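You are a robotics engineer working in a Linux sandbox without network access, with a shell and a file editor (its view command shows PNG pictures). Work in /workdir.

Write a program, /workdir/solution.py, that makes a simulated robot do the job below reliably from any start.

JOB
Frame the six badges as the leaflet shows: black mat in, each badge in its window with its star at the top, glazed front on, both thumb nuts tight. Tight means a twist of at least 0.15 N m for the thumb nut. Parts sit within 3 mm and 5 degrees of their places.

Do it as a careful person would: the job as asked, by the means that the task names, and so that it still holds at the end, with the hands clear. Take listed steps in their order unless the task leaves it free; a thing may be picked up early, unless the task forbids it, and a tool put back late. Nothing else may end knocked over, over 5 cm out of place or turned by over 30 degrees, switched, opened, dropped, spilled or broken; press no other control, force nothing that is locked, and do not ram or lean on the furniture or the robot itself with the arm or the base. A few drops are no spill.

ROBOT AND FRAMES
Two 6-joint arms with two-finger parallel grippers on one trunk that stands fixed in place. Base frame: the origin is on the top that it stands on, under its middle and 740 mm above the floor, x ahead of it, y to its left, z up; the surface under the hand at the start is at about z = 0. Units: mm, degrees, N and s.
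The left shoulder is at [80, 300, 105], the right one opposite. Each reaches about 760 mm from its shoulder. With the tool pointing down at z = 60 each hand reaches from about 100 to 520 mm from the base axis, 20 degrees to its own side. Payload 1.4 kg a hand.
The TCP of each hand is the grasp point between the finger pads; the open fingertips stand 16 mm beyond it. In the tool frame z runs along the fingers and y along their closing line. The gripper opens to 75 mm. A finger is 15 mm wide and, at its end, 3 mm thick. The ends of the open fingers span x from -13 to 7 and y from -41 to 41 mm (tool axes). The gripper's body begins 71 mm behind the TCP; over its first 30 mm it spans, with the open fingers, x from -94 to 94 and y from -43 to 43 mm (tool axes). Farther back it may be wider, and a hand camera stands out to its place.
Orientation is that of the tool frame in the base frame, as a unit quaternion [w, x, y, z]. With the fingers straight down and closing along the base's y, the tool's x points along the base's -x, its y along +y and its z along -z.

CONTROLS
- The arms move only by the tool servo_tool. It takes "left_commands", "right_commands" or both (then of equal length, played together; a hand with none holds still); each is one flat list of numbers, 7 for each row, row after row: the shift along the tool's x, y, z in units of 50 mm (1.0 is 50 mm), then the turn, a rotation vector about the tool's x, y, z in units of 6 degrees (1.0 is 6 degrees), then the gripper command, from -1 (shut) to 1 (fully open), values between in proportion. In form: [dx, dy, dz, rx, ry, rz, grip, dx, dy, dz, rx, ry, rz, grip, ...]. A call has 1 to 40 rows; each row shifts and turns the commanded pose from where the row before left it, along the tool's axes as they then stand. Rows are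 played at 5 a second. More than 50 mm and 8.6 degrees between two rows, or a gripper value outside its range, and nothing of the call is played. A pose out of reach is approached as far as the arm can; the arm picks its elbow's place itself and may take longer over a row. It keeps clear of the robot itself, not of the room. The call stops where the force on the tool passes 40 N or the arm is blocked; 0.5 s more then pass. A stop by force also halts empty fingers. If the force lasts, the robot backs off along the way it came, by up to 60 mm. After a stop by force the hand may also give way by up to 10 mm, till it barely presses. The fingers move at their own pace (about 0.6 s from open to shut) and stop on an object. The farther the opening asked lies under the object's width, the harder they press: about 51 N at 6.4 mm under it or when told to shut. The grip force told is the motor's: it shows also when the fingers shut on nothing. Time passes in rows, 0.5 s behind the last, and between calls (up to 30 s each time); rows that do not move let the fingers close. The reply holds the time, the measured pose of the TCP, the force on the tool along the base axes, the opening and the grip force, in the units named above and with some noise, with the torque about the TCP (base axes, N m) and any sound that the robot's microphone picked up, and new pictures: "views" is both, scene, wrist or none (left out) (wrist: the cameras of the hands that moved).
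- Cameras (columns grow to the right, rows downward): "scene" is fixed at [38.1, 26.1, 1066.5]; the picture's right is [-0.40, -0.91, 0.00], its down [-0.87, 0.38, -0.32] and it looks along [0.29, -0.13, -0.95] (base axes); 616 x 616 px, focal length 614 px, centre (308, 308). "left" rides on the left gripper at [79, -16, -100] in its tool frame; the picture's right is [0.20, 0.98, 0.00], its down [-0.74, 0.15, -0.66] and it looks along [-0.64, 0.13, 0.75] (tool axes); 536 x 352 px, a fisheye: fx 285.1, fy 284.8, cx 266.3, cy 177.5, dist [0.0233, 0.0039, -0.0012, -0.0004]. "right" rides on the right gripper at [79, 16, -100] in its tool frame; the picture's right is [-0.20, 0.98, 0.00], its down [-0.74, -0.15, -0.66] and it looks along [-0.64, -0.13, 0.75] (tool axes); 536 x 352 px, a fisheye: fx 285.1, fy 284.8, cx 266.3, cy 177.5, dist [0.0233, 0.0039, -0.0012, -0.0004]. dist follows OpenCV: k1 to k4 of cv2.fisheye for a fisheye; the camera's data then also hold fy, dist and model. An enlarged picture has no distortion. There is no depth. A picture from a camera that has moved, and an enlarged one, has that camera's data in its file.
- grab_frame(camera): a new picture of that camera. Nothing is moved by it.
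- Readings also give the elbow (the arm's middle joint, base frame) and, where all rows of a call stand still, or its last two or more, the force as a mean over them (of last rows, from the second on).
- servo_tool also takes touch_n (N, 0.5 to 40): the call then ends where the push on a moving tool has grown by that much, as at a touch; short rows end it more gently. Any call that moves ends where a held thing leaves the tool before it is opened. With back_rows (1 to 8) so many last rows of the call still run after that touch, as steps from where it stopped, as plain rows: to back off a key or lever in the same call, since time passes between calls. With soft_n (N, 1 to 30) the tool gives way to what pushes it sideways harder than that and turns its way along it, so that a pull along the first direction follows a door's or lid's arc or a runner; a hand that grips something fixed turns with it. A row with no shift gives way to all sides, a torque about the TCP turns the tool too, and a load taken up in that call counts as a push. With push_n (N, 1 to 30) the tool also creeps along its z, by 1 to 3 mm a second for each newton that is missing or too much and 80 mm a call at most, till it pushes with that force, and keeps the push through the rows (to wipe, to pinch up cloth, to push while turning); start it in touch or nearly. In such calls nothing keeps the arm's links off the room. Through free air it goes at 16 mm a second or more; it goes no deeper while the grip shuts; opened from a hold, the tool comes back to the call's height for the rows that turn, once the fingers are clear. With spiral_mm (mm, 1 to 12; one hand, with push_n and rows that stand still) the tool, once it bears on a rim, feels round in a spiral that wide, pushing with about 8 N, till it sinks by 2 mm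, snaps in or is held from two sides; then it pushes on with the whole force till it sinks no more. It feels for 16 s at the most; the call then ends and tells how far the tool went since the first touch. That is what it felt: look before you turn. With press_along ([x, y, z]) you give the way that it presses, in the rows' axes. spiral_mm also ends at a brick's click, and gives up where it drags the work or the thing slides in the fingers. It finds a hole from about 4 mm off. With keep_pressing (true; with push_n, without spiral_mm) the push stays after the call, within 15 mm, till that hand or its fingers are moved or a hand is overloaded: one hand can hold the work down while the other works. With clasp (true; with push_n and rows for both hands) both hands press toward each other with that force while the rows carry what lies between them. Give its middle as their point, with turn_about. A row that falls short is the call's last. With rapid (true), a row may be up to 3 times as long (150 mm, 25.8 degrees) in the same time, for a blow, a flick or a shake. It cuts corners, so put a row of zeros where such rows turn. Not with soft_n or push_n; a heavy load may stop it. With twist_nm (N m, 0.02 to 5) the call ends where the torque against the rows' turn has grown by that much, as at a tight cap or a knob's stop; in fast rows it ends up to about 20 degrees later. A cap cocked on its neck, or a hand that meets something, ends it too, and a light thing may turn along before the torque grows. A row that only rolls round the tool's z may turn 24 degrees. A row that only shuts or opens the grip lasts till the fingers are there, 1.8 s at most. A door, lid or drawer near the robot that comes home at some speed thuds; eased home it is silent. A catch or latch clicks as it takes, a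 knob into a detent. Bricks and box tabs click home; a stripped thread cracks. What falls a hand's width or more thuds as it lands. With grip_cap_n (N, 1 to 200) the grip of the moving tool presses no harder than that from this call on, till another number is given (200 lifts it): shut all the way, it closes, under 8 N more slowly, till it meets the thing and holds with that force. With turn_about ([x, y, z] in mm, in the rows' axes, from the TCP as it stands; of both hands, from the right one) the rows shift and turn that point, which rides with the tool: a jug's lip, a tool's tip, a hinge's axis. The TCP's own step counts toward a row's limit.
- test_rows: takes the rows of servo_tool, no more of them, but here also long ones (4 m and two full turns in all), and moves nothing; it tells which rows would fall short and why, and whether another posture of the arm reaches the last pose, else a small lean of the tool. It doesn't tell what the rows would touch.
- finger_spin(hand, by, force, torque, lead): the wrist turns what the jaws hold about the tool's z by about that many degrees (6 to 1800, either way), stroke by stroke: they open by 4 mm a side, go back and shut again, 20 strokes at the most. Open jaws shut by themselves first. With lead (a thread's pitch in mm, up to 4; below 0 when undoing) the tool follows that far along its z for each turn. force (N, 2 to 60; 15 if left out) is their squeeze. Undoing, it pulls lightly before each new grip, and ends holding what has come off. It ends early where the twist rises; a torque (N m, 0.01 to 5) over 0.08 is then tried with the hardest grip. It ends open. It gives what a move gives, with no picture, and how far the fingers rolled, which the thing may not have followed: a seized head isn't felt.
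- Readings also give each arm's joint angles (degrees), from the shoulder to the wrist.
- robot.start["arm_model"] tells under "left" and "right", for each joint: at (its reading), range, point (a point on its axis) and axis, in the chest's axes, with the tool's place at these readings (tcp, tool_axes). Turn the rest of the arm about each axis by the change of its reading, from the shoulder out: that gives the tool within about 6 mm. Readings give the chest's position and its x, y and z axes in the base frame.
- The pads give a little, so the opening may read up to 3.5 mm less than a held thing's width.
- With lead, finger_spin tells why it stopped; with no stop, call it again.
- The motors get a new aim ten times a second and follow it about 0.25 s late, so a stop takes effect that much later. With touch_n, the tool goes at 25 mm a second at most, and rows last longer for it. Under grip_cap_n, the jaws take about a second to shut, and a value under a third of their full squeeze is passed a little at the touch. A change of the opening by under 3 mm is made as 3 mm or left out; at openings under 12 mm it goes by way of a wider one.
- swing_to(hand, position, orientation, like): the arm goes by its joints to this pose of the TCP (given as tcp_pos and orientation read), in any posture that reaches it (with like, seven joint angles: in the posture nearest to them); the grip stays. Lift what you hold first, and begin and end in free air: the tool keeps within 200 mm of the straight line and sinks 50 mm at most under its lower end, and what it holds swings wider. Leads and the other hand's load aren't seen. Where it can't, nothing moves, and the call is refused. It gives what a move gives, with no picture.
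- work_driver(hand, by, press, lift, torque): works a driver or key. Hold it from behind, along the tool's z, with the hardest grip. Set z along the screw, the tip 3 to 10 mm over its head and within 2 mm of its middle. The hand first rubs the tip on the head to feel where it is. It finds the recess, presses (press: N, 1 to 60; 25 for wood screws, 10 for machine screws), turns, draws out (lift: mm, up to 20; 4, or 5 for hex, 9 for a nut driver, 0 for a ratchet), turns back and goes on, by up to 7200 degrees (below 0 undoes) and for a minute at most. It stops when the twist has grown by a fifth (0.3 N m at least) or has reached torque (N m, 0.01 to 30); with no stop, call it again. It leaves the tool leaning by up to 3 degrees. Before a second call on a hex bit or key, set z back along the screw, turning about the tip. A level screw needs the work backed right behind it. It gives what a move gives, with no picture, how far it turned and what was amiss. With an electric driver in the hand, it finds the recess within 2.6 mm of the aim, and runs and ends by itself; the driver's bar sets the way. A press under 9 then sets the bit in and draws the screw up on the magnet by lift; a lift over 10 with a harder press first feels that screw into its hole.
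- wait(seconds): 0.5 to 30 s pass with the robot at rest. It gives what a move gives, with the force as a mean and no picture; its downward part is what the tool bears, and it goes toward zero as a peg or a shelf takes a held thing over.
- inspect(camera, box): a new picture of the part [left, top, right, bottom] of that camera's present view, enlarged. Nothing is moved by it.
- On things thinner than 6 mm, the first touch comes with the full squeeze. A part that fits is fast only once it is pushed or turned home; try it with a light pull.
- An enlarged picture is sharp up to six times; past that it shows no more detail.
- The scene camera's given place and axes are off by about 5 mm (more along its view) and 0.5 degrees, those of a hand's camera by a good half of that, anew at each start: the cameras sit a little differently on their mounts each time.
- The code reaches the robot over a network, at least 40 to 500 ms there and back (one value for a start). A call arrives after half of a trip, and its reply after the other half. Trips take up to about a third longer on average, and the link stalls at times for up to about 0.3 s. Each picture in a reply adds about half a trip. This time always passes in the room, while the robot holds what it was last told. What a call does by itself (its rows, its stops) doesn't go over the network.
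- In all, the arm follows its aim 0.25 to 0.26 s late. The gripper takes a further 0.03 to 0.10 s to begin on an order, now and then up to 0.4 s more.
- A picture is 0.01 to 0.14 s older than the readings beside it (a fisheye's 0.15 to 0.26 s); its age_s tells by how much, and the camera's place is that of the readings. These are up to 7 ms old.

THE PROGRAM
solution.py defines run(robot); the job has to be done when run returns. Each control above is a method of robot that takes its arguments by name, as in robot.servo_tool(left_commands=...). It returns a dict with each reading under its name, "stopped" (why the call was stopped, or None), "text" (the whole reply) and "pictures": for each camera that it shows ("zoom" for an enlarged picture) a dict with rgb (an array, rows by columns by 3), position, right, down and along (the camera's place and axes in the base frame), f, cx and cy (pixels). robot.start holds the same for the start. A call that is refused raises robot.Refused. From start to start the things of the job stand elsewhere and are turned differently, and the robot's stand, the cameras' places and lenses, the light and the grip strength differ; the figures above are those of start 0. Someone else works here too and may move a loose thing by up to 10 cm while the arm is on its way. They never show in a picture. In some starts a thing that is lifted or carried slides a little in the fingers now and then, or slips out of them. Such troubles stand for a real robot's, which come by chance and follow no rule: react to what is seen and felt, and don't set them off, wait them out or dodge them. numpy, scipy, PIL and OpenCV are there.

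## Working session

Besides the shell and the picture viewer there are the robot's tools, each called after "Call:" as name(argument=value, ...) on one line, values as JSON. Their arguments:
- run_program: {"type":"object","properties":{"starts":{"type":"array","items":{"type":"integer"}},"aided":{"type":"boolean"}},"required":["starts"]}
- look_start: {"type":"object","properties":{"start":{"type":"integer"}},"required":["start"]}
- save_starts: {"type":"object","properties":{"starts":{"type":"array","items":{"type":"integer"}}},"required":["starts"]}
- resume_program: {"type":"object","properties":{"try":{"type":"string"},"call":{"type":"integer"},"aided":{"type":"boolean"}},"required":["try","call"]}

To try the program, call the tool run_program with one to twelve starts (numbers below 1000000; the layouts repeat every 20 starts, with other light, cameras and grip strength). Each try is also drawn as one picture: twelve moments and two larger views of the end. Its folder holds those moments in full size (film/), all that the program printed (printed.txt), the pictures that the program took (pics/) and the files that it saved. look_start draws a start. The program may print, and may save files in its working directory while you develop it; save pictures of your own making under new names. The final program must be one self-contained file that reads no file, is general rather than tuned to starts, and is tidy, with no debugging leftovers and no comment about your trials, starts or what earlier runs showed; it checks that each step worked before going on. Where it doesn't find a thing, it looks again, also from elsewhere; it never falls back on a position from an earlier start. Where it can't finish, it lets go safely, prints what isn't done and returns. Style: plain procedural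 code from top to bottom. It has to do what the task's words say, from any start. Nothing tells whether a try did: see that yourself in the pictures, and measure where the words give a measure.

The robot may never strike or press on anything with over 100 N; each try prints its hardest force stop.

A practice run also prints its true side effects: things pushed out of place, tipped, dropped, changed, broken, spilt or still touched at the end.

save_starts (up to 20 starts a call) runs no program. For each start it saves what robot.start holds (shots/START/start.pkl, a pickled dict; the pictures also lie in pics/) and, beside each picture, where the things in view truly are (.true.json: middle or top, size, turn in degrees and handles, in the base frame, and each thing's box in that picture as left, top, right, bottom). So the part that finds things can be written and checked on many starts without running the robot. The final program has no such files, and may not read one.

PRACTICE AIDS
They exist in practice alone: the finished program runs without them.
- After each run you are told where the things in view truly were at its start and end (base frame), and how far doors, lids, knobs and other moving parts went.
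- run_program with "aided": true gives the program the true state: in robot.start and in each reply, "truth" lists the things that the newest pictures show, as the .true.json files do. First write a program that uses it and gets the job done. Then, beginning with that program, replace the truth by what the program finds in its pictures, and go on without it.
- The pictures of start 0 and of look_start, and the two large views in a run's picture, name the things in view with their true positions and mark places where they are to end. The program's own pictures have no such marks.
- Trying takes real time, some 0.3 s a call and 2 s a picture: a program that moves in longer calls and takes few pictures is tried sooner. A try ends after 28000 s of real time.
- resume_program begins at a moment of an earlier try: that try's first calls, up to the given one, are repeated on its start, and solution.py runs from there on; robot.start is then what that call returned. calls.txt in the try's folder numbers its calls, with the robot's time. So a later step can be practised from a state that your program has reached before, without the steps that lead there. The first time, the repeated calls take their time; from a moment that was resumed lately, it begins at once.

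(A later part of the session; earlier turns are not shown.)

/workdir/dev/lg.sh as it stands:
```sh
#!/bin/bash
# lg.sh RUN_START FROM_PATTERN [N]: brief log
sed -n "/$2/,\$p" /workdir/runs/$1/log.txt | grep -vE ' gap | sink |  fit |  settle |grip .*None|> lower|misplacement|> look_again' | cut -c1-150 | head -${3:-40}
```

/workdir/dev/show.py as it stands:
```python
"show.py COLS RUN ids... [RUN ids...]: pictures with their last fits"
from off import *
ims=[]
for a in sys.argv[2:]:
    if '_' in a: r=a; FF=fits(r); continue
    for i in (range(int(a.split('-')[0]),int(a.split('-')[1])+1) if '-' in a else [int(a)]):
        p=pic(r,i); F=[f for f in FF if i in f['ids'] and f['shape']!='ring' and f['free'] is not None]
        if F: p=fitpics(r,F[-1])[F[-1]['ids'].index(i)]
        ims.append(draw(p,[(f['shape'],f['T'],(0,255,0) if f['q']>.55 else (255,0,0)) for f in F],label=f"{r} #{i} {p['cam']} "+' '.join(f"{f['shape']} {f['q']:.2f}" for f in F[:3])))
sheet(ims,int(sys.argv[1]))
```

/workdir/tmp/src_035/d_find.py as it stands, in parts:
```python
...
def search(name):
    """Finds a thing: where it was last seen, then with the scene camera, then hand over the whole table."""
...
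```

Call:
run_program(starts=[100,103,105,108,110,112,114,115,116,117,118,119])

```text
start 100: the program ran to its end; ended at 1274 s after 507 calls; force stops 0; side effects: none; picture: runs/035_start100/film.png
truly, at the start (base frame, mm): window mat middle [459.0, -252.0, 21.0], turned -90.0 degrees; glazed front middle [439.0, 268.0, 27.0], turned -90.0 degrees; red souvenir badge middle [275.0, -252.0, 20.0], turned -55.0 degrees; yellow souvenir badge middle [345.0, -322.0, 20.0], turned -140.0 degrees; green souvenir badge middle [275.0, -182.0, 20.0], turned -70.0 degrees; blue souvenir badge middle [345.0, -182.0, 20.0], turned -115.0 degrees; purple souvenir badge middle [275.0, -322.0, 20.0], turned -30.0 degrees; orange souvenir badge middle [345.0, -252.0, 20.0], turned -130.0 degrees; thumb nut middle [292.0, 225.0, 16.0], turned -90.0 degrees; thumb nut middle [292.0, 305.0, 16.0], turned -90.0 degrees; badge frame work board middle [387.0, 10.0, 10.0], turned -90.0 degrees; shadow box middle [342.0, 10.0, 30.0], turned -90.0 degrees; badge frame leaflet middle [647.0, 21.0, 133.0], turned -89.0 degrees
truly, at the end (base frame, mm): window mat middle [342.0, 9.0, 17.0], turned -90.0 degrees; glazed front middle [343.0, 8.0, 34.0], turned -90.0 degrees; yellow souvenir badge middle [373.0, 9.0, 19.0], turned -91.0 degrees; green souvenir badge middle [372.0, -53.0, 19.0], turned -90.0 degrees; purple souvenir badge middle [310.0, 9.0, 19.0], turned -89.0 degrees; orange souvenir badge middle [310.0, -52.0, 19.0], turned -90.0 degrees; thumb nut middle [342.0, -96.0, 49.0], turned -46.0 degrees; thumb nut middle [343.0, 114.0, 49.0], turned -19.0 degrees; shadow box middle [343.0, 9.0, 30.0], turned -90.0 degrees; badge frame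 work board middle [387.0, 10.0, 10.0], turned -90.0 degrees
The badges are framed.

start 103: the program ran to its end; ended at 611 s after 261 calls; force stops 0; side effects: badge frame leaflet is still touched; picture: runs/035_start103/film.png
truly, at the start (base frame, mm): window mat middle [459.0, -102.0, 21.0], turned -90.0 degrees; glazed front middle [439.0, 418.0, 27.0], turned -90.0 degrees; red souvenir badge middle [275.0, -102.0, 20.0], turned -55.0 degrees; yellow souvenir badge middle [345.0, -172.0, 20.0], turned -140.0 degrees; green souvenir badge middle [275.0, -32.0, 20.0], turned -70.0 degrees; blue souvenir badge middle [345.0, -32.0, 20.0], turned -115.0 degrees; purple souvenir badge middle [275.0, -172.0, 20.0], turned -30.0 degrees; orange souvenir badge middle [345.0, -102.0, 20.0], turned -130.0 degrees; thumb nut middle [292.0, 375.0, 16.0], turned -90.0 degrees; thumb nut middle [292.0, 455.0, 16.0], turned -90.0 degrees; badge frame work board middle [387.0, 160.0, 10.0], turned -90.0 degrees; shadow box middle [342.0, 160.0, 30.0], turned -90.0 degrees; badge frame leaflet middle [644.0, 150.0, 133.0], turned -91.0 degrees
truly, at the end (base frame, mm): window mat middle [459.0, -102.0, 21.0], turned -90.0 degrees; glazed front middle [439.0, 418.0, 27.0], turned -90.0 degrees; red souvenir badge middle [275.0, -102.0, 20.0], turned -55.0 degrees; yellow souvenir badge middle [345.0, -172.0, 20.0], turned -140.0 degrees; blue souvenir badge middle [345.0, -32.0, 20.0], turned -115.0 degrees; purple souvenir badge middle [275.0, -172.0, 20.0], turned -30.0 degrees; orange souvenir badge middle [345.0, -102.0, 20.0], turned -130.0 degrees; thumb nut middle [292.0, 375.0, 16.0], turned -90.0 degrees; thumb nut middle [292.0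, 455.0, 16.0], turned -90.0 degrees; badge frame leaflet middle [654.0, 151.0, 133.0], turned -90.0 degrees; badge frame work board middle [387.0, 160.0, 10.0], turned -90.0 degrees; shadow box middle [342.0, 160.0, 30.0], turned -90.0 degrees
Trouble: the left hand cannot reach [298. 189. 126.].
Trouble: the right hand did not arrive.
Trouble: it found no way there; nothing moved.
Trouble: the right hand did not arrive.
Trouble: the right hand did not arrive.
Trouble: the right hand did not arrive.
Trouble: the right hand did not arrive.
Trouble: the right hand did not arrive.
Not done: measuring the arms, the mat, the green badge, the yellow badge, the red badge, the orange badge, the purple badge, the blue badge, checking the badges, the glazed front, the left nut, the right nut.

start 105: the program ran to its end; ended at 1446 s after 582 calls; force stops 0; side effects: none; picture: runs/035_start105/film.png
truly, at the start (base frame, mm): window mat middle [459.0, -102.0, 21.0], turned -90.0 degrees; glazed front middle [439.0, 418.0, 27.0], turned -90.0 degrees; red souvenir badge middle [275.0, -102.0, 20.0], turned -55.0 degrees; yellow souvenir badge middle [345.0, -172.0, 20.0], turned -140.0 degrees; green souvenir badge middle [275.0, -32.0, 20.0], turned -70.0 degrees; blue souvenir badge middle [345.0, -32.0, 20.0], turned -115.0 degrees; purple souvenir badge middle [275.0, -172.0, 20.0], turned -30.0 degrees; orange souvenir badge middle [345.0, -102.0, 20.0], turned -130.0 degrees; thumb nut middle [292.0, 375.0, 16.0], turned -90.0 degrees; thumb nut middle [292.0, 455.0, 16.0], turned -90.0 degrees; badge frame work board middle [387.0, 160.0, 10.0], turned -90.0 degrees; shadow box middle [342.0, 160.0, 30.0], turned -90.0 degrees;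 badge frame leaflet middle [642.0, 160.0, 133.0], turned -90.0 degrees
truly, at the end (base frame, mm): window mat middle [342.0, 160.0, 17.0], turned -91.0 degrees; glazed front middle [342.0, 159.0, 34.0], turned -91.0 degrees; red souvenir badge middle [374.0, 220.0, 19.0], turned -91.0 degrees; yellow souvenir badge middle [373.0, 159.0, 19.0], turned -91.0 degrees; green souvenir badge middle [373.0, 99.0, 19.0], turned -90.0 degrees; blue souvenir badge middle [312.0, 221.0, 19.0], turned -90.0 degrees; purple souvenir badge middle [310.0, 160.0, 19.0], turned -91.0 degrees; orange souvenir badge middle [311.0, 99.0, 19.0], turned -91.0 degrees; thumb nut middle [341.0, 54.0, 49.0], turned -35.0 degrees; thumb nut middle [343.0, 264.0, 49.0], turned -27.0 degrees; shadow box middle [342.0, 159.0, 30.0], turned -91.0 degrees; badge frame work board middle [387.0, 160.0, 10.0], turned -90.0 degrees; badge frame leaflet middle [642.0, 160.0, 133.0], turned -90.0 degrees
Trouble: the fingers missed the blue.
The badges are framed.

start 108: the program ran to its end; ended at 1221 s after 516 calls; force stops 0; side effects: none; picture: runs/035_start108/film.png
truly, at the start (base frame, mm): window mat middle [459.0, -202.0, 21.0], turned -90.0 degrees; glazed front middle [439.0, 318.0, 27.0], turned -90.0 degrees; red souvenir badge middle [275.0, -202.0, 20.0], turned -55.0 degrees; yellow souvenir badge middle [345.0, -272.0, 20.0], turned -140.0 degrees; green souvenir badge middle [275.0, -132.0, 20.0], turned -70.0 degrees; blue souvenir badge middle [345.0, -132.0, 20.0], turned -115.0 degrees; purple souvenir badge middle [275.0, -272.0, 20.0], turned -30.0 degrees; orange souvenir badge middle [345.0, -202.0, 20.0], turned -130.0 degrees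; thumb nut middle [292.0, 275.0, 16.0], turned -90.0 degrees; thumb nut middle [292.0, 355.0, 16.0], turned -90.0 degrees; badge frame work board middle [387.0, 60.0, 10.0], turned -90.0 degrees; shadow box middle [342.0, 60.0, 30.0], turned -90.0 degrees; badge frame leaflet middle [642.0, 60.0, 133.0], turned -90.0 degrees
truly, at the end (base frame, mm): window mat middle [342.0, 60.0, 17.0], turned -91.0 degrees; glazed front middle [343.0, 59.0, 34.0], turned -91.0 degrees; red souvenir badge middle [374.0, 119.0, 19.0], turned -91.0 degrees; yellow souvenir badge middle [373.0, 59.0, 19.0], turned -91.0 degrees; green souvenir badge middle [372.0, -2.0, 19.0], turned -89.0 degrees; blue souvenir badge middle [311.0, 121.0, 19.0], turned -91.0 degrees; purple souvenir badge middle [311.0, 60.0, 19.0], turned -91.0 degrees; orange souvenir badge middle [310.0, -1.0, 19.0], turned -91.0 degrees; thumb nut middle [341.0, -45.0, 49.0], turned -49.0 degrees; thumb nut middle [344.0, 164.0, 49.0], turned -32.0 degrees; shadow box middle [342.0, 60.0, 30.0], turned -91.0 degrees; badge frame work board middle [387.0, 60.0, 10.0], turned -90.0 degrees
The badges are framed.

start 110: the program ran to its end; ended at 1421 s after 549 calls; force stops 0; side effects: none; picture: runs/035_start110/film.png
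truly, at the start (base frame, mm): window mat middle [459.0, -252.0, 21.0], turned -90.0 degrees; glazed front middle [439.0, 268.0, 27.0], turned -90.0 degrees; red souvenir badge middle [275.0, -252.0, 20.0], turned -55.0 degrees; yellow souvenir badge middle [345.0, -322.0, 20.0], turned -140.0 degrees; green souvenir badge middle [275.0, -182.0, 20.0], turned -70.0 degrees; blue souvenir badge middle [345.0, -182.0, 20.0], turned -115.0 degrees; purple souvenir badge middle [275.0, -322.0, 20.0], turned -30.0 degrees; orange souvenir badge middle [345.0, -252.0, 20.0], turned -130.0 degrees; thumb nut middle [292.0, 225.0, 16.0], turned -90.0 degrees; thumb nut middle [292.0, 305.0, 16.0], turned -90.0 degrees; badge frame work board middle [387.0, 10.0, 10.0], turned -90.0 degrees; shadow box middle [342.0, 10.0, 30.0], turned -90.0 degrees; badge frame leaflet middle [642.0, 10.0, 133.0], turned -90.0 degrees
truly, at the end (base frame, mm): window mat middle [343.0, 10.0, 17.0], turned -90.0 degrees; glazed front middle [343.0, 9.0, 34.0], turned -90.0 degrees; yellow souvenir badge middle [374.0, 9.0, 19.0], turned -90.0 degrees; green souvenir badge middle [373.0, -52.0, 19.0], turned -91.0 degrees; purple souvenir badge middle [312.0, 9.0, 19.0], turned -91.0 degrees; orange souvenir badge middle [312.0, -52.0, 19.0], turned -90.0 degrees; thumb nut middle [342.0, -96.0, 49.0], turned -49.0 degrees; thumb nut middle [343.0, 114.0, 49.0], turned -26.0 degrees; shadow box middle [343.0, 9.0, 30.0], turned -90.0 degrees; badge frame work board middle [387.0, 10.0, 10.0], turned -90.0 degrees
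The badges are framed.

start 112: the program ran to its end; ended at 1380 s after 567 calls; force stops 0; side effects: none; picture: runs/035_start112/film.png
truly, at the start (base frame, mm): window mat middle [459.0, -202.0, 21.0], turned -90.0 degrees; glazed front middle [439.0, 318.0, 27.0], turned -90.0 degrees; red souvenir badge middle [275.0, -202.0, 20.0], turned -55.0 degrees; yellow souvenir badge middle [345.0, -272.0, 20.0], turned -140.0 degrees; green souvenir badge middle [275.0, -132.0, 20.0], turned -70.0 degrees; blue souvenir badge middle [345.0, -132.0, 20.0], turned -115.0 degrees; purple souvenir badge middle [275.0, -272.0, 20.0], turned -30.0 degrees; orange souvenir badge middle [345.0, -202.0, 20.0], turned -130.0 degrees; thumb nut middle [292.0, 275.0, 16.0], turned -90.0 degrees; thumb nut middle [292.0, 355.0, 16.0], turned -90.0 degrees; badge frame work board middle [387.0, 60.0, 10.0], turned -90.0 degrees; shadow box middle [342.0, 60.0, 30.0], turned -90.0 degrees; badge frame leaflet middle [642.0, 60.0, 133.0], turned -90.0 degrees
truly, at the end (base frame, mm): window mat middle [342.0, 58.0, 17.0], turned -90.0 degrees; glazed front middle [342.0, 58.0, 34.0], turned -90.0 degrees; red souvenir badge middle [373.0, 120.0, 19.0], turned -90.0 degrees; yellow souvenir badge middle [373.0, 59.0, 19.0], turned -92.0 degrees; green souvenir badge middle [373.0, -2.0, 19.0], turned -91.0 degrees; blue souvenir badge middle [311.0, 120.0, 19.0], turned -90.0 degrees; purple souvenir badge middle [310.0, 59.0, 19.0], turned -90.0 degrees; orange souvenir badge middle [311.0, -2.0, 19.0], turned -91.0 degrees; thumb nut middle [343.0, 164.0, 49.0], turned -20.0 degrees; thumb nut middle [342.0, -46.0, 49.0], turned -117.0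 degrees; shadow box middle [343.0, 59.0, 30.0], turned -90.0 degrees; badge frame work board middle [387.0, 60.0, 10.0], turned -90.0 degrees; lanyard peg middle [180.0, 777.0, 32.0], turned -90.0 degrees; lanyard peg middle [130.0, 777.0, 32.0], turned -90.0 degrees; drying block middle [155.0, 802.0, 8.0], turned -90.0 degrees; lanyard peg middle [180.0, 827.0, 32.0], turned -90.0 degrees
The badges are framed.

start 114: the program ran to its end; ended at 1363 s after 604 calls; force stops 0; side effects: none; picture: runs/035_start114/film.png
truly, at the start (base frame, mm): window mat middle [459.0, -202.0, 21.0], turned -90.0 degrees; glazed front middle [439.0, 318.0, 27.0], turned -90.0 degrees; red souvenir badge middle [275.0, -202.0, 20.0], turned -55.0 degrees; yellow souvenir badge middle [345.0, -272.0, 20.0], turned -140.0 degrees; green souvenir badge middle [275.0, -132.0, 20.0], turned -70.0 degrees; blue souvenir badge middle [345.0, -132.0, 20.0], turned -115.0 degrees; purple souvenir badge middle [275.0, -272.0, 20.0], turned -30.0 degrees; orange souvenir badge middle [345.0, -202.0, 20.0], turned -130.0 degrees; thumb nut middle [292.0, 275.0, 16.0], turned -90.0 degrees; thumb nut middle [292.0, 355.0, 16.0], turned -90.0 degrees; badge frame work board middle [387.0, 60.0, 10.0], turned -90.0 degrees; shadow box middle [342.0, 60.0, 30.0], turned -90.0 degrees; badge frame leaflet middle [642.0, 60.0, 133.0], turned -90.0 degrees
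truly, at the end (base frame, mm): window mat middle [342.0, 59.0, 17.0], turned -91.0 degrees; glazed front middle [342.0, 60.0, 34.0], turned -91.0 degrees; red souvenir badge middle [374.0, 119.0, 19.0], turned -91.0 degrees; yellow souvenir badge middle [373.0, 59.0, 19.0], turned -91.0 degrees; green souvenir badge middle [372.0, -2.0, 19.0], turned -92.0 degrees; blue souvenir badge middle [311.0, 121.0, 19.0], turned -92.0 degrees; purple souvenir badge middle [311.0, 60.0, 19.0], turned -91.0 degrees; orange souvenir badge middle [310.0, -1.0, 19.0], turned -91.0 degrees; thumb nut middle [344.0, 165.0, 49.0], turned -14.0 degrees; thumb nut middle [341.0, -45.0, 49.0], turned -143.0 degrees; shadow box middle [342.0, 60.0, 30.0], turned -91.0 degrees; badge frame work board middle [387.0, 60.0, 10.0], turned -90.0 degrees
Trouble: the stud for the right nut does not show.
The badges are framed.

start 115: the program ran to its end; ended at 1605 s after 603 calls; force stops 0; side effects: none; picture: runs/035_start115/film.png
truly, at the start (base frame, mm): window mat middle [459.0, -202.0, 21.0], turned -90.0 degrees; glazed front middle [439.0, 318.0, 27.0], turned -90.0 degrees; red souvenir badge middle [275.0, -202.0, 20.0], turned -55.0 degrees; yellow souvenir badge middle [345.0, -272.0, 20.0], turned -140.0 degrees; green souvenir badge middle [275.0, -132.0, 20.0], turned -70.0 degrees; blue souvenir badge middle [345.0, -132.0, 20.0], turned -115.0 degrees; purple souvenir badge middle [275.0, -272.0, 20.0], turned -30.0 degrees; orange souvenir badge middle [345.0, -202.0, 20.0], turned -130.0 degrees; thumb nut middle [292.0, 275.0, 16.0], turned -90.0 degrees; thumb nut middle [292.0, 355.0, 16.0], turned -90.0 degrees; badge frame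 work board middle [387.0, 60.0, 10.0], turned -90.0 degrees; shadow box middle [342.0, 60.0, 30.0], turned -90.0 degrees; badge frame leaflet middle [642.0, 60.0, 133.0], turned -90.0 degrees
truly, at the end (base frame, mm): window mat middle [341.0, 60.0, 17.0], turned -91.0 degrees; glazed front middle [343.0, 60.0, 34.0], turned -91.0 degrees; red souvenir badge middle [373.0, 120.0, 19.0], turned -91.0 degrees; yellow souvenir badge middle [373.0, 59.0, 19.0], turned -91.0 degrees; green souvenir badge middle [372.0, -2.0, 19.0], turned -90.0 degrees; blue souvenir badge middle [312.0, 121.0, 19.0], turned -90.0 degrees; purple souvenir badge middle [311.0, 60.0, 19.0], turned -91.0 degrees; orange souvenir badge middle [310.0, -1.0, 19.0], turned -93.0 degrees; thumb nut middle [341.0, -46.0, 49.0], turned -73.0 degrees; thumb nut middle [343.0, 164.0, 49.0], turned -33.0 degrees; shadow box middle [342.0, 59.0, 30.0], turned -91.0 degrees; badge frame work board middle [387.0, 60.0, 10.0], turned -90.0 degrees
Trouble: a move was stopped: stopped in row 9 (right hand): the held thing left the tool; the commanded pose is now the measured one.
The badges are framed.

start 116: the program ran to its end; ended at 1302 s after 505 calls; force stops 0; side effects: none; picture: runs/035_start116/film.png
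truly, at the start (base frame, mm): window mat middle [459.0, -202.0, 21.0], turned -90.0 degrees; glazed front middle [439.0, 318.0, 27.0], turned -90.0 degrees; red souvenir badge middle [275.0, -202.0, 20.0], turned -55.0 degrees; yellow souvenir badge middle [345.0, -272.0, 20.0], turned -140.0 degrees; green souvenir badge middle [275.0, -132.0, 20.0], turned -70.0 degrees; blue souvenir badge middle [345.0, -132.0, 20.0], turned -115.0 degrees; purple souvenir badge middle [275.0, -272.0, 20.0], turned -30.0 degrees; orange souvenir badge middle [345.0, -202.0, 20.0], turned -130.0 degrees; thumb nut middle [292.0, 275.0, 16.0], turned -90.0 degrees; thumb nut middle [292.0, 355.0, 16.0], turned -90.0 degrees; badge frame work board middle [387.0, 60.0, 10.0], turned -90.0 degrees; shadow box middle [342.0, 60.0, 30.0], turned -90.0 degrees; badge frame leaflet middle [642.0, 60.0, 133.0], turned -90.0 degrees
truly, at the end (base frame, mm): window mat middle [342.0, 59.0, 17.0], turned -90.0 degrees; glazed front middle [343.0, 58.0, 34.0], turned -90.0 degrees; red souvenir badge middle [373.0, 120.0, 19.0], turned -90.0 degrees; yellow souvenir badge middle [373.0, 59.0, 19.0], turned -90.0 degrees; green souvenir badge middle [373.0, -3.0, 19.0], turned -91.0 degrees; blue souvenir badge middle [312.0, 119.0, 19.0], turned -89.0 degrees; purple souvenir badge middle [311.0, 58.0, 19.0], turned -91.0 degrees; orange souvenir badge middle [311.0, -2.0, 19.0], turned -90.0 degrees; thumb nut middle [343.0, 164.0, 49.0], turned -13.0 degrees; thumb nut middle [342.0, -46.0, 49.0], turned -113.0 degrees; shadow box middle [343.0, 59.0, 30.0], turned -90.0 degrees; badge frame work board middle [387.0, 59.0, 10.0], turned -90.0 degrees
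The badges are framed.

start 117: the program ran to its end; ended at 1595 s after 634 calls; force stops 0; side effects: none; picture: runs/035_start117/film.png
truly, at the start (base frame, mm): window mat middle [459.0, -202.0, 21.0], turned -90.0 degrees; glazed front middle [439.0, 318.0, 27.0], turned -90.0 degrees; red souvenir badge middle [275.0, -202.0, 20.0], turned -55.0 degrees; yellow souvenir badge middle [345.0, -272.0, 20.0], turned -140.0 degrees; green souvenir badge middle [275.0, -132.0, 20.0], turned -70.0 degrees; blue souvenir badge middle [345.0, -132.0, 20.0], turned -115.0 degrees; purple souvenir badge middle [275.0, -272.0, 20.0], turned -30.0 degrees; orange souvenir badge middle [345.0, -202.0, 20.0], turned -130.0 degrees; thumb nut middle [292.0, 275.0, 16.0], turned -90.0 degrees; thumb nut middle [292.0, 355.0, 16.0], turned -90.0 degrees; badge frame work board middle [387.0, 60.0, 10.0], turned -90.0 degrees; shadow box middle [342.0, 60.0, 30.0], turned -90.0 degrees; badge frame leaflet middle [642.0, 60.0, 133.0], turned -90.0 degrees
truly, at the end (base frame, mm): window mat middle [343.0, 60.0, 17.0], turned -90.0 degrees; glazed front middle [343.0, 59.0, 34.0], turned -90.0 degrees; red souvenir badge middle [374.0, 121.0, 19.0], turned -90.0 degrees; yellow souvenir badge middle [374.0, 60.0, 19.0], turned -90.0 degrees; green souvenir badge middle [374.0, -1.0, 19.0], turned -91.0 degrees; blue souvenir badge middle [313.0, 122.0, 19.0], turned -91.0 degrees; purple souvenir badge middle [311.0, 61.0, 19.0], turned -89.0 degrees; orange souvenir badge middle [312.0, 0.0, 19.0], turned -90.0 degrees; thumb nut middle [342.0, -45.0, 49.0], turned -89.0 degrees; thumb nut middle [343.0, 165.0, 49.0], turned -33.0 degrees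; shadow box middle [342.0, 60.0, 30.0], turned -90.0 degrees; badge frame work board middle [387.0, 60.0, 10.0], turned -90.0 degrees
Trouble: the nut is not where it was.
The badges are framed.

start 118: the program ran to its end; ended at 1487 s after 643 calls; force stops 0; side effects: none; picture: runs/035_start118/film.png
truly, at the start (base frame, mm): window mat middle [459.0, -202.0, 21.0], turned -90.0 degrees; glazed front middle [439.0, 318.0, 27.0], turned -90.0 degrees; red souvenir badge middle [275.0, -202.0, 20.0], turned -55.0 degrees; yellow souvenir badge middle [345.0, -272.0, 20.0], turned -140.0 degrees; green souvenir badge middle [275.0, -132.0, 20.0], turned -70.0 degrees; blue souvenir badge middle [345.0, -132.0, 20.0], turned -115.0 degrees; purple souvenir badge middle [275.0, -272.0, 20.0], turned -30.0 degrees; orange souvenir badge middle [345.0, -202.0, 20.0], turned -130.0 degrees; thumb nut middle [292.0, 275.0, 16.0], turned -90.0 degrees; thumb nut middle [292.0, 355.0, 16.0], turned -90.0 degrees; badge frame work board middle [387.0, 60.0, 10.0], turned -90.0 degrees; shadow box middle [342.0, 60.0, 30.0], turned -90.0 degrees; badge frame leaflet middle [642.0, 60.0, 133.0], turned -90.0 degrees
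truly, at the end (base frame, mm): window mat middle [342.0, 59.0, 17.0], turned -91.0 degrees; glazed front middle [342.0, 59.0, 34.0], turned -91.0 degrees; red souvenir badge middle [374.0, 119.0, 19.0], turned -90.0 degrees; yellow souvenir badge middle [373.0, 59.0, 19.0], turned -91.0 degrees; green souvenir badge middle [373.0, -3.0, 19.0], turned -92.0 degrees; blue souvenir badge middle [311.0, 122.0, 19.0], turned -91.0 degrees; purple souvenir badge middle [311.0, 60.0, 19.0], turned -90.0 degrees; orange souvenir badge middle [311.0, -1.0, 19.0], turned -91.0 degrees; thumb nut middle [341.0, -45.0, 49.0], turned -71.0 degrees; thumb nut middle [344.0, 165.0, 49.0], turned -33.0 degrees; shadow box middle [342.0, 60.0, 30.0], turned -91.0 degrees; badge frame work board middle [387.0, 60.0, 10.0], turned -90.0 degrees
Trouble: no hand reaches the front.
Trouble: no hand reaches the front.
Trouble: no hand reaches the front.
Trouble: no hand reaches the front.
Trouble: no hand reaches the front.
Trouble: a move was stopped: stopped in row 9 (right hand): the held thing left the tool; the commanded pose is now the measured one.
The badges are framed.

start 119: the program ran to its end; ended at 1289 s after 561 calls; force stops 0; side effects: none; picture: runs/035_start119/film.png
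truly, at the start (base frame, mm): window mat middle [459.0, -202.0, 21.0], turned -90.0 degrees; glazed front middle [439.0, 318.0, 27.0], turned -90.0 degrees; red souvenir badge middle [275.0, -202.0, 20.0], turned -55.0 degrees; yellow souvenir badge middle [345.0, -272.0, 20.0], turned -140.0 degrees; green souvenir badge middle [275.0, -132.0, 20.0], turned -70.0 degrees; blue souvenir badge middle [345.0, -132.0, 20.0], turned -115.0 degrees; purple souvenir badge middle [275.0, -272.0, 20.0], turned -30.0 degrees; orange souvenir badge middle [345.0, -202.0, 20.0], turned -130.0 degrees; thumb nut middle [292.0, 275.0, 16.0], turned -90.0 degrees; thumb nut middle [292.0, 355.0, 16.0], turned -90.0 degrees; badge frame work board middle [387.0, 60.0, 10.0], turned -90.0 degrees; shadow box middle [342.0, 60.0, 30.0], turned -90.0 degrees; badge frame leaflet middle [642.0, 60.0, 133.0], turned -90.0 degrees
truly, at the end (base frame, mm): window mat middle [343.0, 58.0, 17.0], turned -90.0 degrees; glazed front middle [343.0, 59.0, 34.0], turned -90.0 degrees; red souvenir badge middle [375.0, 119.0, 19.0], turned -90.0 degrees; yellow souvenir badge middle [374.0, 59.0, 19.0], turned -92.0 degrees; green souvenir badge middle [373.0, -2.0, 19.0], turned -88.0 degrees; blue souvenir badge middle [312.0, 120.0, 19.0], turned -91.0 degrees; purple souvenir badge middle [311.0, 59.0, 19.0], turned -90.0 degrees; orange souvenir badge middle [312.0, -3.0, 19.0], turned -91.0 degrees; thumb nut middle [343.0, 164.0, 49.0], turned -12.0 degrees; thumb nut middle [342.0, -46.0, 49.0], turned -113.0 degrees; shadow box middle [343.0, 59.0, 30.0], turned -90.0 degrees; badge frame work board middle [387.0, 60.0, 10.0], turned -90.0 degrees
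The badges are framed.
```

```bash
cd /workdir; grep -vE " gap | sink " runs/035_start103/log.txt | cut -c1-220 | head -90
```

```text
[ 18   39s] > search box
[ 19   39s]   fit [1] box [338.21 146.73  47.54  -0.77   0.04  -0.2 ] d [-15.79  32.73  20.54  -0.77   0.03  -2.2 ] q 0.80
[ 19   39s]   fit [1] box [388.15  52.56  -1.69  -2.96   1.57  -2.71] d [ 34.15 -61.44 -28.69  -3.03   1.45  -4.68] q 0.62
[ 19   39s]   fit [1] box [369.74  87.24  16.43  -2.16   1.08  -1.87] d [ 15.74 -26.76 -10.57  -2.19   1.01  -3.85] q 0.70
[ 19   39s]   spot 1 box True [338.21 146.73  47.54  -0.77   0.04  -0.2 ]
[ 21   44s]   fit [2] box [291.42 180.17  65.13   0.92   7.06  87.77] d [ 1.21 -5.55 17.59  1.02  7.04  1.81] q 0.48
[ 21   44s]   fit [2] box [292.91 178.74  65.95   1.95   8.35  88.63] d [ 2.7  -6.99 18.41  2.14  8.31  2.76] q 0.50
[ 21   44s]   fit [2] box [278.86 193.8   51.12  -8.68  -6.32  80.79] d [-11.35   8.07   3.59  -8.39  -6.71  -4.69] q 0.66
[ 21   44s]   spot 2 box True [278.86 193.8   51.12  -8.68  -6.32  80.79]
[ 21   44s] > calibrate left
[ 24   48s]   fit [4] box [338.27 163.15  26.77   0.42   1.72  -2.11] d [ 3.4   0.35 -0.23  0.42  1.72 -0.12] q 0.99
[ 24   48s]   spot 4 box True [338.27 163.15  26.77   0.42   1.72  -2.11]
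[ 24   48s]   adjust left .. .. -> [0.13]
[ 27   53s]   fit [6] box [322.11 187.83  25.22  -0.28   2.71  80.74] d [14.25 -4.97 10.22 -0.21  2.72  2.73] q 0.50
[ 27   53s]   fit [6] box [311.11 189.64  25.89  -0.51   2.51  80.72] d [ 3.25 -3.15 10.89 -0.45  2.52  2.7 ] q 0.40
[ 27   53s]   spot 6 box False 
[ 27   53s] XX calibrate the left hand cannot reach [298. 189. 126.]
[ 27   53s] == checkpoint mishap1 real 86
[ 46   96s] > search box
[ 48   99s]   fit [7] box [325.04 141.24  26.71  -0.5    2.83  80.6 ] d [ 4.17 -1.56 -0.29 -0.53  2.83 -1.42] q 1.00
[ 48   99s]   spot 7 box True [325.04 141.24  26.71  -0.5    2.83  80.6 ]
[ 48   99s] > calibrate left
[ 51  102s]   fit [9] box [313.28  52.89  33.3   -2.47   1.96  80.38] d [ 1.24 -0.35  6.3  -2.5   1.93 -1.65] q 0.99
[ 51  102s]   spot 9 box True [313.28  52.89  33.3   -2.47   1.96  80.38]
[ 51  102s]   adjust left .. .. -> [0.15]
[ 54  109s]   fit [11] box [303.12 124.86  29.07   1.96   3.23  80.63] d [ 3.08 -0.38  2.07  2.03  3.19  2.67] q 0.54
[ 54  109s]   fit [11] box [273.31 129.91  31.29   1.51   3.3   80.67] d [-26.73   4.67   4.29   1.59   3.27   2.7 ] q 0.98
[ 54  109s]   spot 11 box True [273.31 129.91  31.29   1.51   3.3   80.67]
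[ 54  109s]   adjust left .. .. -> [1.02 0.93]
[ 56  116s]   fit [12] box [318.11 144.24  26.81   0.01   0.62  80.66] d [ 6.08 -2.   -0.19  0.    0.62 -1.34] q 0.99
[ 56  116s]   spot 12 box True [318.11 144.24  26.81   0.01   0.62  80.66]
[ 56  116s]   adjust left .. .. -> [1.79 1.58 1.33]
[ 58  122s]   fit [13] box [324.26 139.67  25.83  -0.09   0.41  80.92] d [ 0.22  2.43 -1.17 -0.09  0.41 -1.08] q 0.99
[ 58  122s]   spot 13 box True [324.26 139.67  25.83  -0.09   0.41  80.92]
[ 58  122s]   adjust left .. .. -> [2.01 1.9  1.28 1.14]
[ 60  129s]   fit [14] box [324.82 140.6   27.21  -0.08   0.38  80.29] d [ 0.79  0.36  0.21 -0.09  0.38 -1.71] q 0.98
[ 60  129s]   spot 14 box True [324.82 140.6   27.21  -0.08   0.38  80.29]
[ 60  129s]   adjust left .. .. -> [2.27 1.98 1.31 1.45 1.37]
[ 60  129s] > calibrate right
[ 62  141s] !! servo_tool {} | right hand out of reach, approached as far as the arm can: row 20 (row 20: the arm would meet the other arm; short by 10.0 mm and 2.0 degrees) gaps 74.9 74.9
[ 64  141s]   fit [16] box [335.4  177.63  35.17   0.71  -1.87   0.44] d [-3.63 -1.61  8.17  0.67 -1.88  2.45] q 0.55
[ 64  141s]   fit [16] box [333.98 177.59  39.94   3.83   0.02   1.09] d [-5.06 -1.65 12.94  3.83 -0.08  3.09] q 1.00
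[ 64  141s]   spot 16 box True [333.98 177.59  39.94   3.83   0.02   1.09]
[ 64  141s]   adjust right .. .. -> [0.2]
[ 65  144s] !! servo_tool {} | right hand out of reach, approached as far as the arm can: row 2 (row 2: the arm would meet the other arm; short by 27.0 mm and 8.0 degrees) gaps 74.9 74.9
[ 65  144s]   LAG right 70 [13.95  5.83 -6.14 -1.56 17.48  2.25] at [58.82 39.72 52.42 66.86 89.91  0.54]
[ 65  144s] > unwind right
[ 66  145s] XX calibrate the right hand did not arrive
[ 66  145s] == checkpoint mishap2 real 248
[ 77  175s]   LAG right 18 [ 0.77 -3.37  5.01 -2.53  3.02  6.4 ] at [-43.65 -24.53 122.37  69.08 103.28  44.49]
[ 78  177s] !! servo_tool {} | the right forearm leant on something, up to 5 N gaps 74.9 74.9
[ 79  179s] !! servo_tool {} | the right forearm leant on something, up to 10 N gaps 74.9 74.9
[ 80  182s] !! servo_tool {} | the right forearm leant on something, up to 9 N gaps 74.9 74.9
[ 81  184s] !! servo_tool {} | the right forearm leant on something, up to 8 N gaps 74.9 74.9
[ 82  186s] !! servo_tool {} | the right forearm leant on something, up to 9 N gaps 74.9 74.9
[ 83  188s] !! servo_tool {} | the right forearm leant on something, up to 5 N gaps 74.9 74.9
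[ 84  191s] !! servo_tool {} | the right forearm leant on something, up to 11 N gaps 74.9 74.9
[ 85  192s]   LAG right 13 [-0.69  0.03  0.64  2.15  1.58  1.97] at [-42.19 -27.92 126.74  64.4  104.71  48.92]
[ 85  192s] > search box
[ 87  196s]   fit [17] box [325.8  139.17  27.15  -0.14  -0.18  80.66] d [ 0.77  0.93  0.15 -0.14 -0.18 -1.34] q 0.99
[ 87  196s]   spot 17 box True [325.8  139.17  27.15  -0.14  -0.18  80.66]
[ 87  196s] > calibrate left
[ 90  198s]   fit [19] box [325.86 141.71  27.17   0.36   0.02  80.59] d [ 1.06  0.54  0.17  0.36  0.03 -1.41] q 1.00
[ 90  198s]   spot 19 box True [325.86 141.71  27.17   0.36   0.02  80.59]
[ 90  198s]   adjust left .. .. -> [0.14]
[ 93  202s]   fit [21] box [323.51 128.68  27.02   0.86   1.94  80.82] d [1.7  2.52 0.02 0.9  1.92 2.83] q 0.99
[ 93  202s]   spot 21 box True [323.51 128.68  27.02   0.86   1.94  80.82]
[ 93  202s]   adjust left .. .. -> [1.42 1.41]
[ 95  208s]   fit [22] box [306.46 130.86  27.53  -0.09   0.24  80.34] d [ 2.65 -1.3   0.53 -0.09  0.24 -1.66] q 1.00
[ 95  208s]   spot 22 box True [306.46 130.86  27.53  -0.09   0.24  80.34]
[ 95  208s]   adjust left .. .. -> [0.83 0.88 1.11]
[ 97  215s]   fit [23] box [322.46 141.13  26.21  -0.23   0.24  81.07] d [ 0.66  2.96 -0.79 -0.23  0.23 -0.93] q 1.00
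[ 97  215s]   spot 23 box True [322.46 141.13  26.21  -0.23   0.24  81.07]
[ 97  215s]   adjust left .. .. -> [1.09 0.66 1.56 1.57]
[ 99  220s]   fit [24] box [326.91 137.28  27.6   -0.25  -0.1   80.44] d [-0.9   2.11  0.6  -0.25 -0.1  -1.56] q 0.97
[ 99  220s]   spot 24 box True [326.91 137.28  27.6   -0.25  -0.1   80.44]
[ 99  220s]   adjust left .. .. -> [1.4  0.67 1.28 1.71 1.37]
[ 99  220s] > calibrate right
[101  232s] !! servo_tool {} | right hand out of reach, approached as far as the arm can: row 21 (row 21: the arm would meet the other arm; short by 6.0 mm and 1.0 degrees) gaps 74.9 74.9
[101  232s]   LAG right 79 [  7.58   7.23 -20.01   9.51  -1.15  -2.11] at [ 59.84  34.63  66.09  51.64 107.73  74.76]
[101  232s] > unwind right
[102  232s] == checkpoint mishap3 real 363
[121  277s] > search box
[123  280s]   fit [25] box [326.23 136.84  27.2   -0.25  -0.19  80.63] d [ 0.42  0.67  0.2  -0.25 -0.19 -1.37] q 0.99
[123  280s]   spot 25 box True [326.23 136.84  27.2   -0.25  -0.19  80.63]
[123  280s] > calibrate left
[126  283s]   fit [27] box [325.97 139.21  27.     0.02  -0.15  80.76] d [ 0.74  0.37 -0.    0.02 -0.15 -1.24] q 0.99
[126  283s]   spot 27 box True [325.97 139.21  27.     0.02  -0.15  80.76]
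[126  283s]   adjust left .. .. -> [0.14]
[129  286s]   fit [29] box [323.79 121.22  28.31   0.61   2.52  80.71] d [4.57 0.37 1.31 0.67 2.51 2.71] q 0.98
```

View /workdir/runs/035_start103/film.png

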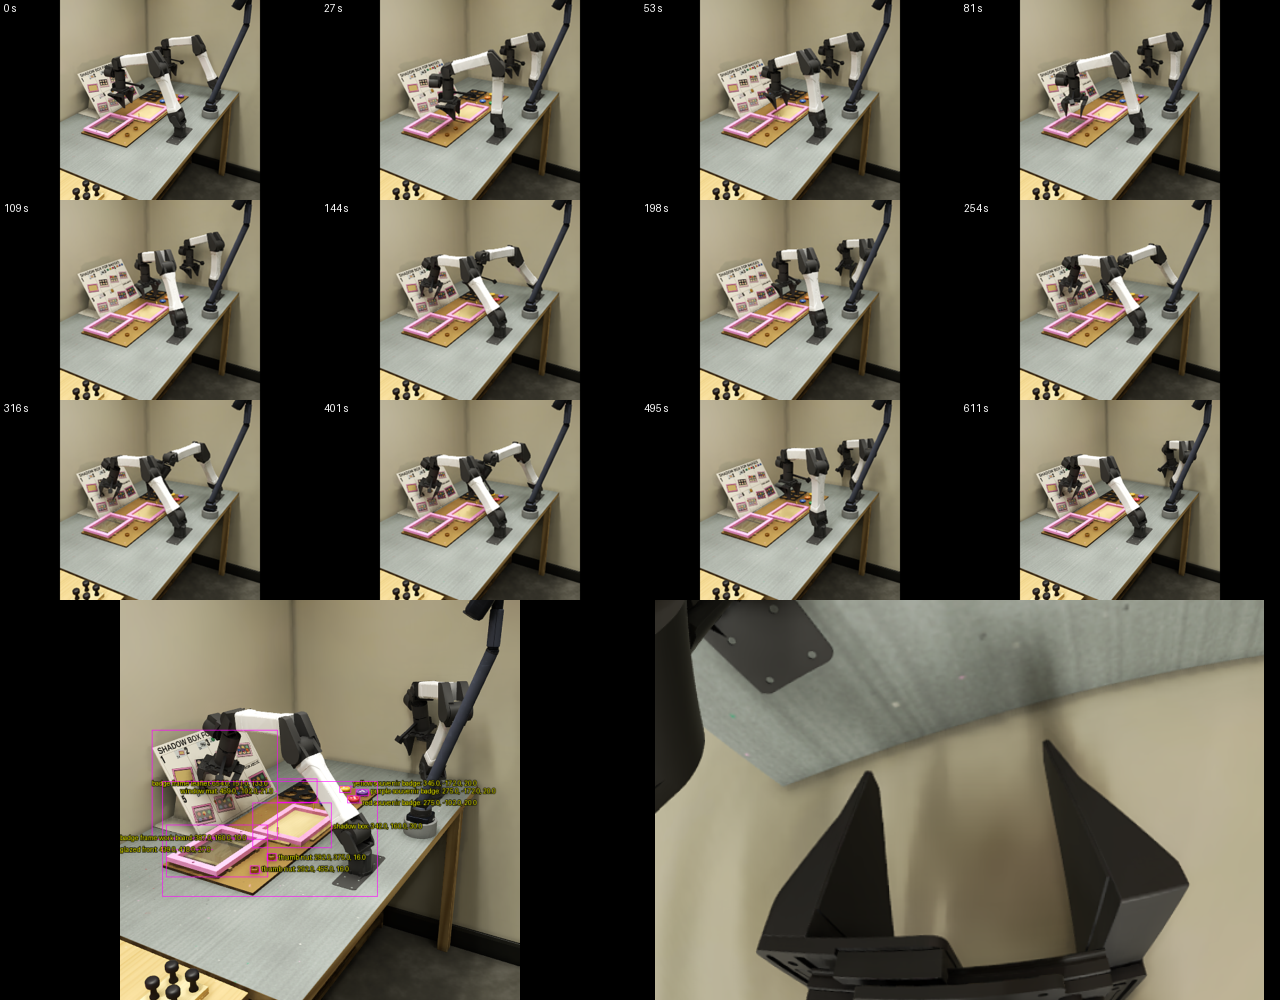

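```bash
cd /workdir; grep -c "leant" runs/03[45]_*/log.txt runs/02[68]_*/log.txt | grep -v ":0"; grep -h "spot [12] box" runs/035_*/log.txt runs/034_*/log.txt runs/026_*/log.txt | wc -l; cd dev; python3 show.py 3 035_103 1 2 4
```

```text
runs/035_start103/log.txt:21
72
```

View /workdir/tmp/a.png

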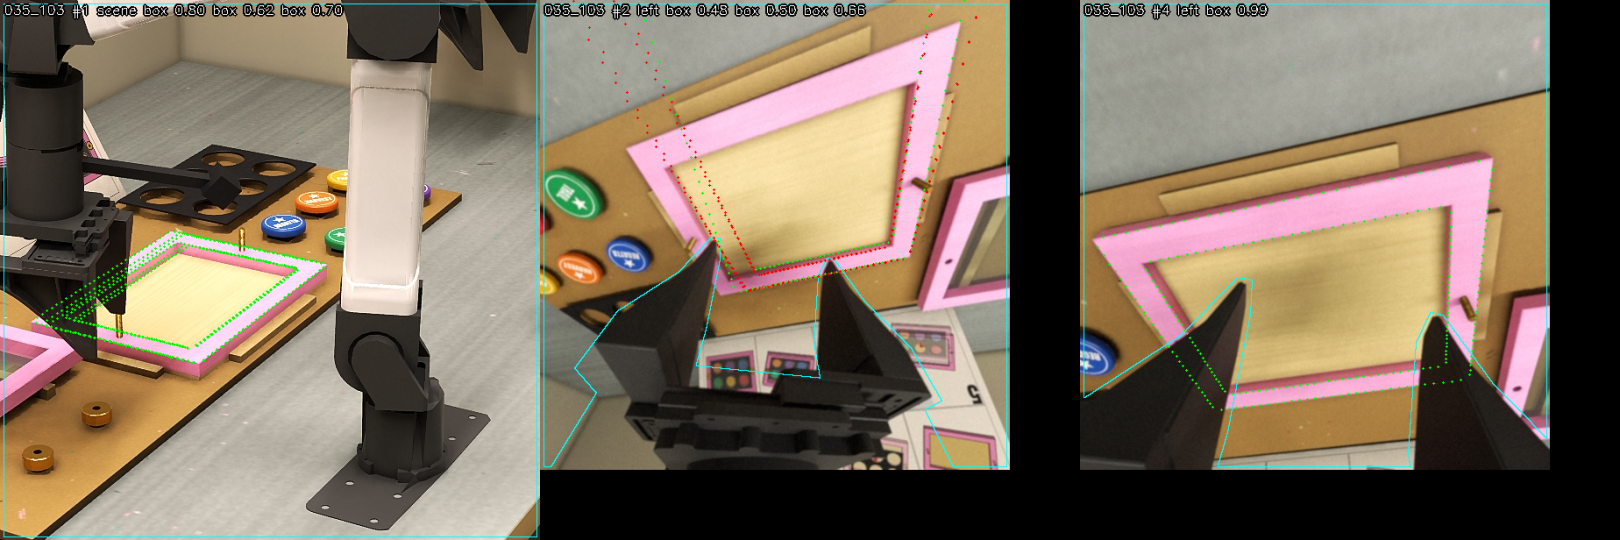

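```bash
cd /workdir/dev; cat > t50.py <<'E'
from off import *
import re,collections
res=collections.defaultdict(list)
for d in sorted(glob.glob('/workdir/runs/03[45]_start*')+glob.glob('/workdir/runs/02[68]_start*')):
    if d.endswith('103'): continue
    q={}
    for l in open(d+'/log.txt'):
        m=re.search(r'fit \[(\d+)\] (box|front|mat) (\[.*?\]) d .* q (\S+)',l)
        if m: q[m[1],m[3].split()[0],m[3].split()[1]]=float(m[4])
        m=re.search(r'spot (\d+) (box|front|mat) True (\[.*\])',l)
        if m:
            cam=pickle.load(open(f'{d}/p{int(m[1]):03d}.pkl','rb'))['cam']=='scene'
            v=q.get((m[1],m[3].split()[0],m[3].split()[1]))
            if v: res[m[2],cam].append((v,d[-11:],m[1],m[3]))
for k,v in res.items():
    v.sort(); print(k,len(v),np.percentile([a[0] for a in v],[5,25,50]))
    for a in v[:6]: print('   ',*a)
E
python3 t50.py; cd ..; dev/lg.sh 035_start118 "> put_front" 44
```

```text
('box', True) 43 [0.75 0.99 1.  ]
    0.66 026_start45 1 [342.03 159.35  16.56   0.02   0.44   0.31]
    0.72 026_start53 3 [392.63 298.77  42.13  -0.41   0.04  -0.45]
    0.75 028_start73 1 [279.42  63.52  26.48   0.27  -0.07  -0.53]
    0.77 028_start74 1 [368.36  14.61  17.99   2.27  -1.61   3.71]
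    0.77 35_start105 1 [335.06 156.95  31.07  -0.51   0.41   0.04]
    0.97 026_start51 1 [294.32  58.21  28.13  -0.34  -0.02  -0.13]
('box', False) 704 [0.95 0.99 0.99]
    0.72 034_start88 22 [332.88  65.63  26.91  -0.12  -0.3    1.42]
    0.74 034_start85 23 [349.64 155.69  31.02  -0.33   1.87   1.5 ]
    0.76 034_start91 24 [292.78  72.41  26.7   -0.18  -0.39  -0.35]
    0.78 028_start75 22 [340.78  66.07  27.11   0.04   0.33  -2.92]
    0.79 034_start89 22 [332.11 165.64  26.52   0.12   0.02   3.15]
    0.81 028_start83 313 [343.37 159.55  26.98  -0.13   0.09  -2.6 ]
('mat', True) 43 [0.9 1.  1. ]
    0.71 028_start73 18 [ 396.91 -204.28   18.22    0.11   -0.08   -0.72]
    0.82 35_start105 17 [ 452.98 -106.29   25.86   -0.54    0.41    0.08]
    0.89 026_start49 17 [ 447.77 -115.31   18.8    -0.44    0.61    0.29]
    0.98 034_start86 19 [ 460.63 -251.87   21.88   -0.05   -0.13    0.44]
    0.98 35_start100 19 [ 464.45 -252.52   24.29    0.17   -0.01    0.38]
    0.99 35_start110 19 [ 453.54 -234.72   18.17    0.36    0.03    0.42]
('mat', False) 122 [0.86 0.93 0.94]
    0.72 028_start76 22 [ 428.24 -162.1    14.86   -0.73   -0.11  -87.85]
    0.74 034_start90 22 [336.59  29.83  22.64   2.22   1.41  -2.09]
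    0.81 034_start90 25 [339.57  29.87  18.4    0.25   0.65  -1.89]
    0.82 034_start90 26 [338.    29.97  18.7    0.65   0.72  -1.85]
    0.84 35_start115 21 [ 433.67 -130.11   22.98    1.73    0.54   -3.49]
    0.86 026_start43 25 [ 437.09 -102.21   16.46   -0.51    0.72   -2.14]
('front', True) 38 [0.67 0.82 0.88]
    0.6 026_start46 70 [437.1  266.32  36.68   0.04  -0.05   0.34]
    0.6 028_start77 80 [381.56  86.27  47.83   0.19  -0.04  88.43]
    0.68 026_start45 68 [436.93 418.3   23.63  -0.07   0.61   0.27]
    0.68 028_start73 97 [351.43 367.19  51.56  -1.32   1.38  -3.19]
    0.7 35_start105 82 [433.15 414.37  33.57  -0.52   0.33   0.06]
    0.8 028_start83 96 [439.41 434.22  33.61   0.37  -0.08   0.33]
('front', False) 263 [0.62 0.95 0.99]
    0.6 028_start83 276 [371.05 187.58  27.34  -1.74   3.69  86.68]
    0.6 028_start83 376 [370.83 187.54  27.94  -1.98   4.09  86.71]
    0.6 028_start83 503 [371.83 187.13  27.58  -2.65   3.24  86.53]
    0.6 028_start83 660 [371.28 187.33  27.67  -2.     3.59  86.63]
    0.61 028_start83 267 [371.46 187.53  28.41  -1.83   3.76  86.74]
    0.61 028_start83 367 [370.9  187.68  28.04  -1.31   3.84  86.76]
[264  541s] > put_front
[264  541s] > search front
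[266  550s]   spot 71 front True [450.81 322.85  43.3    0.25  -0.86   0.25]
[268  554s]   spot 72 front True [389.61 351.35  43.72   0.08   0.66 -89.78]
[268  554s]   choose_grasp front [334.1   68.83  41.67   0.39   0.35  -0.02] False -> None
[268  554s] > relay front
[268  554s] XX relay no hand reaches the front
[268  554s] == checkpoint mishap3 real 868
[269  557s] > find_box_again False
[271  560s]   spot 73 box True [335.66  69.06  27.15   0.34  -0.02   0.42]
[271  560s] > put_front
[271  560s] > search front
[273  565s]   spot 74 front True [450.69 322.82  43.51   0.26  -0.79   0.23]
[275  569s]   spot 75 front True [389.87 351.73  43.46   0.24   0.91 -89.69]
[275  569s]   choose_grasp front [335.66  68.97  42.15   0.34  -0.02   0.42] False -> None
[275  569s] > relay front
[275  569s] XX relay no hand reaches the front
[275  569s] == checkpoint mishap4 real 892
[276  572s] > find_box_again False
[278  575s]   spot 76 box True [335.29  69.14  26.78   0.42   0.07   0.39]
[278  575s] > put_front
[278  575s] > search front
[280  580s]   spot 77 front True [449.96 322.44  44.9    0.16  -0.63   0.19]
[282  584s]   spot 78 front True [386.45 305.43  49.64   0.84   1.51 -89.31]
[282  584s]   choose_grasp front [335.3   69.03  41.78   0.42   0.07   0.39] False -> None
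[282  584s] > relay front
[282  584s] XX relay no hand reaches the front
[282  584s] == checkpoint mishap5 real 919
[283  589s] > find_box_again False
[285  593s]   spot 79 box True [335.56  69.67  27.04   0.49   0.03   0.41]
[285  593s] > put_front
[285  593s] > search front
[287  597s]   spot 80 front True [450.06 322.48  44.73   0.19  -0.64   0.2 ]
[289  602s]   spot 81 front True [386.33 305.27  49.66   0.85   1.41 -89.36]
[289  602s]   choose_grasp front [335.57  69.54  42.04   0.49   0.03   0.41] False -> None
[289  602s] > relay front
[289  602s] XX relay no hand reaches the front
[289  602s] == checkpoint mishap6 real 948
[290  607s] > find_box_again False
[292  611s]   spot 82 box True [335.67  69.2   26.98   0.34   0.09   0.44]
[292  611s] > put_front
[292  611s] > search front
[294  615s]   spot 83 front True [450.04 322.48  44.74   0.18  -0.65   0.19]
[296  620s]   spot 84 front True [390.06 351.93  43.7    0.13   0.68 -89.87]
```

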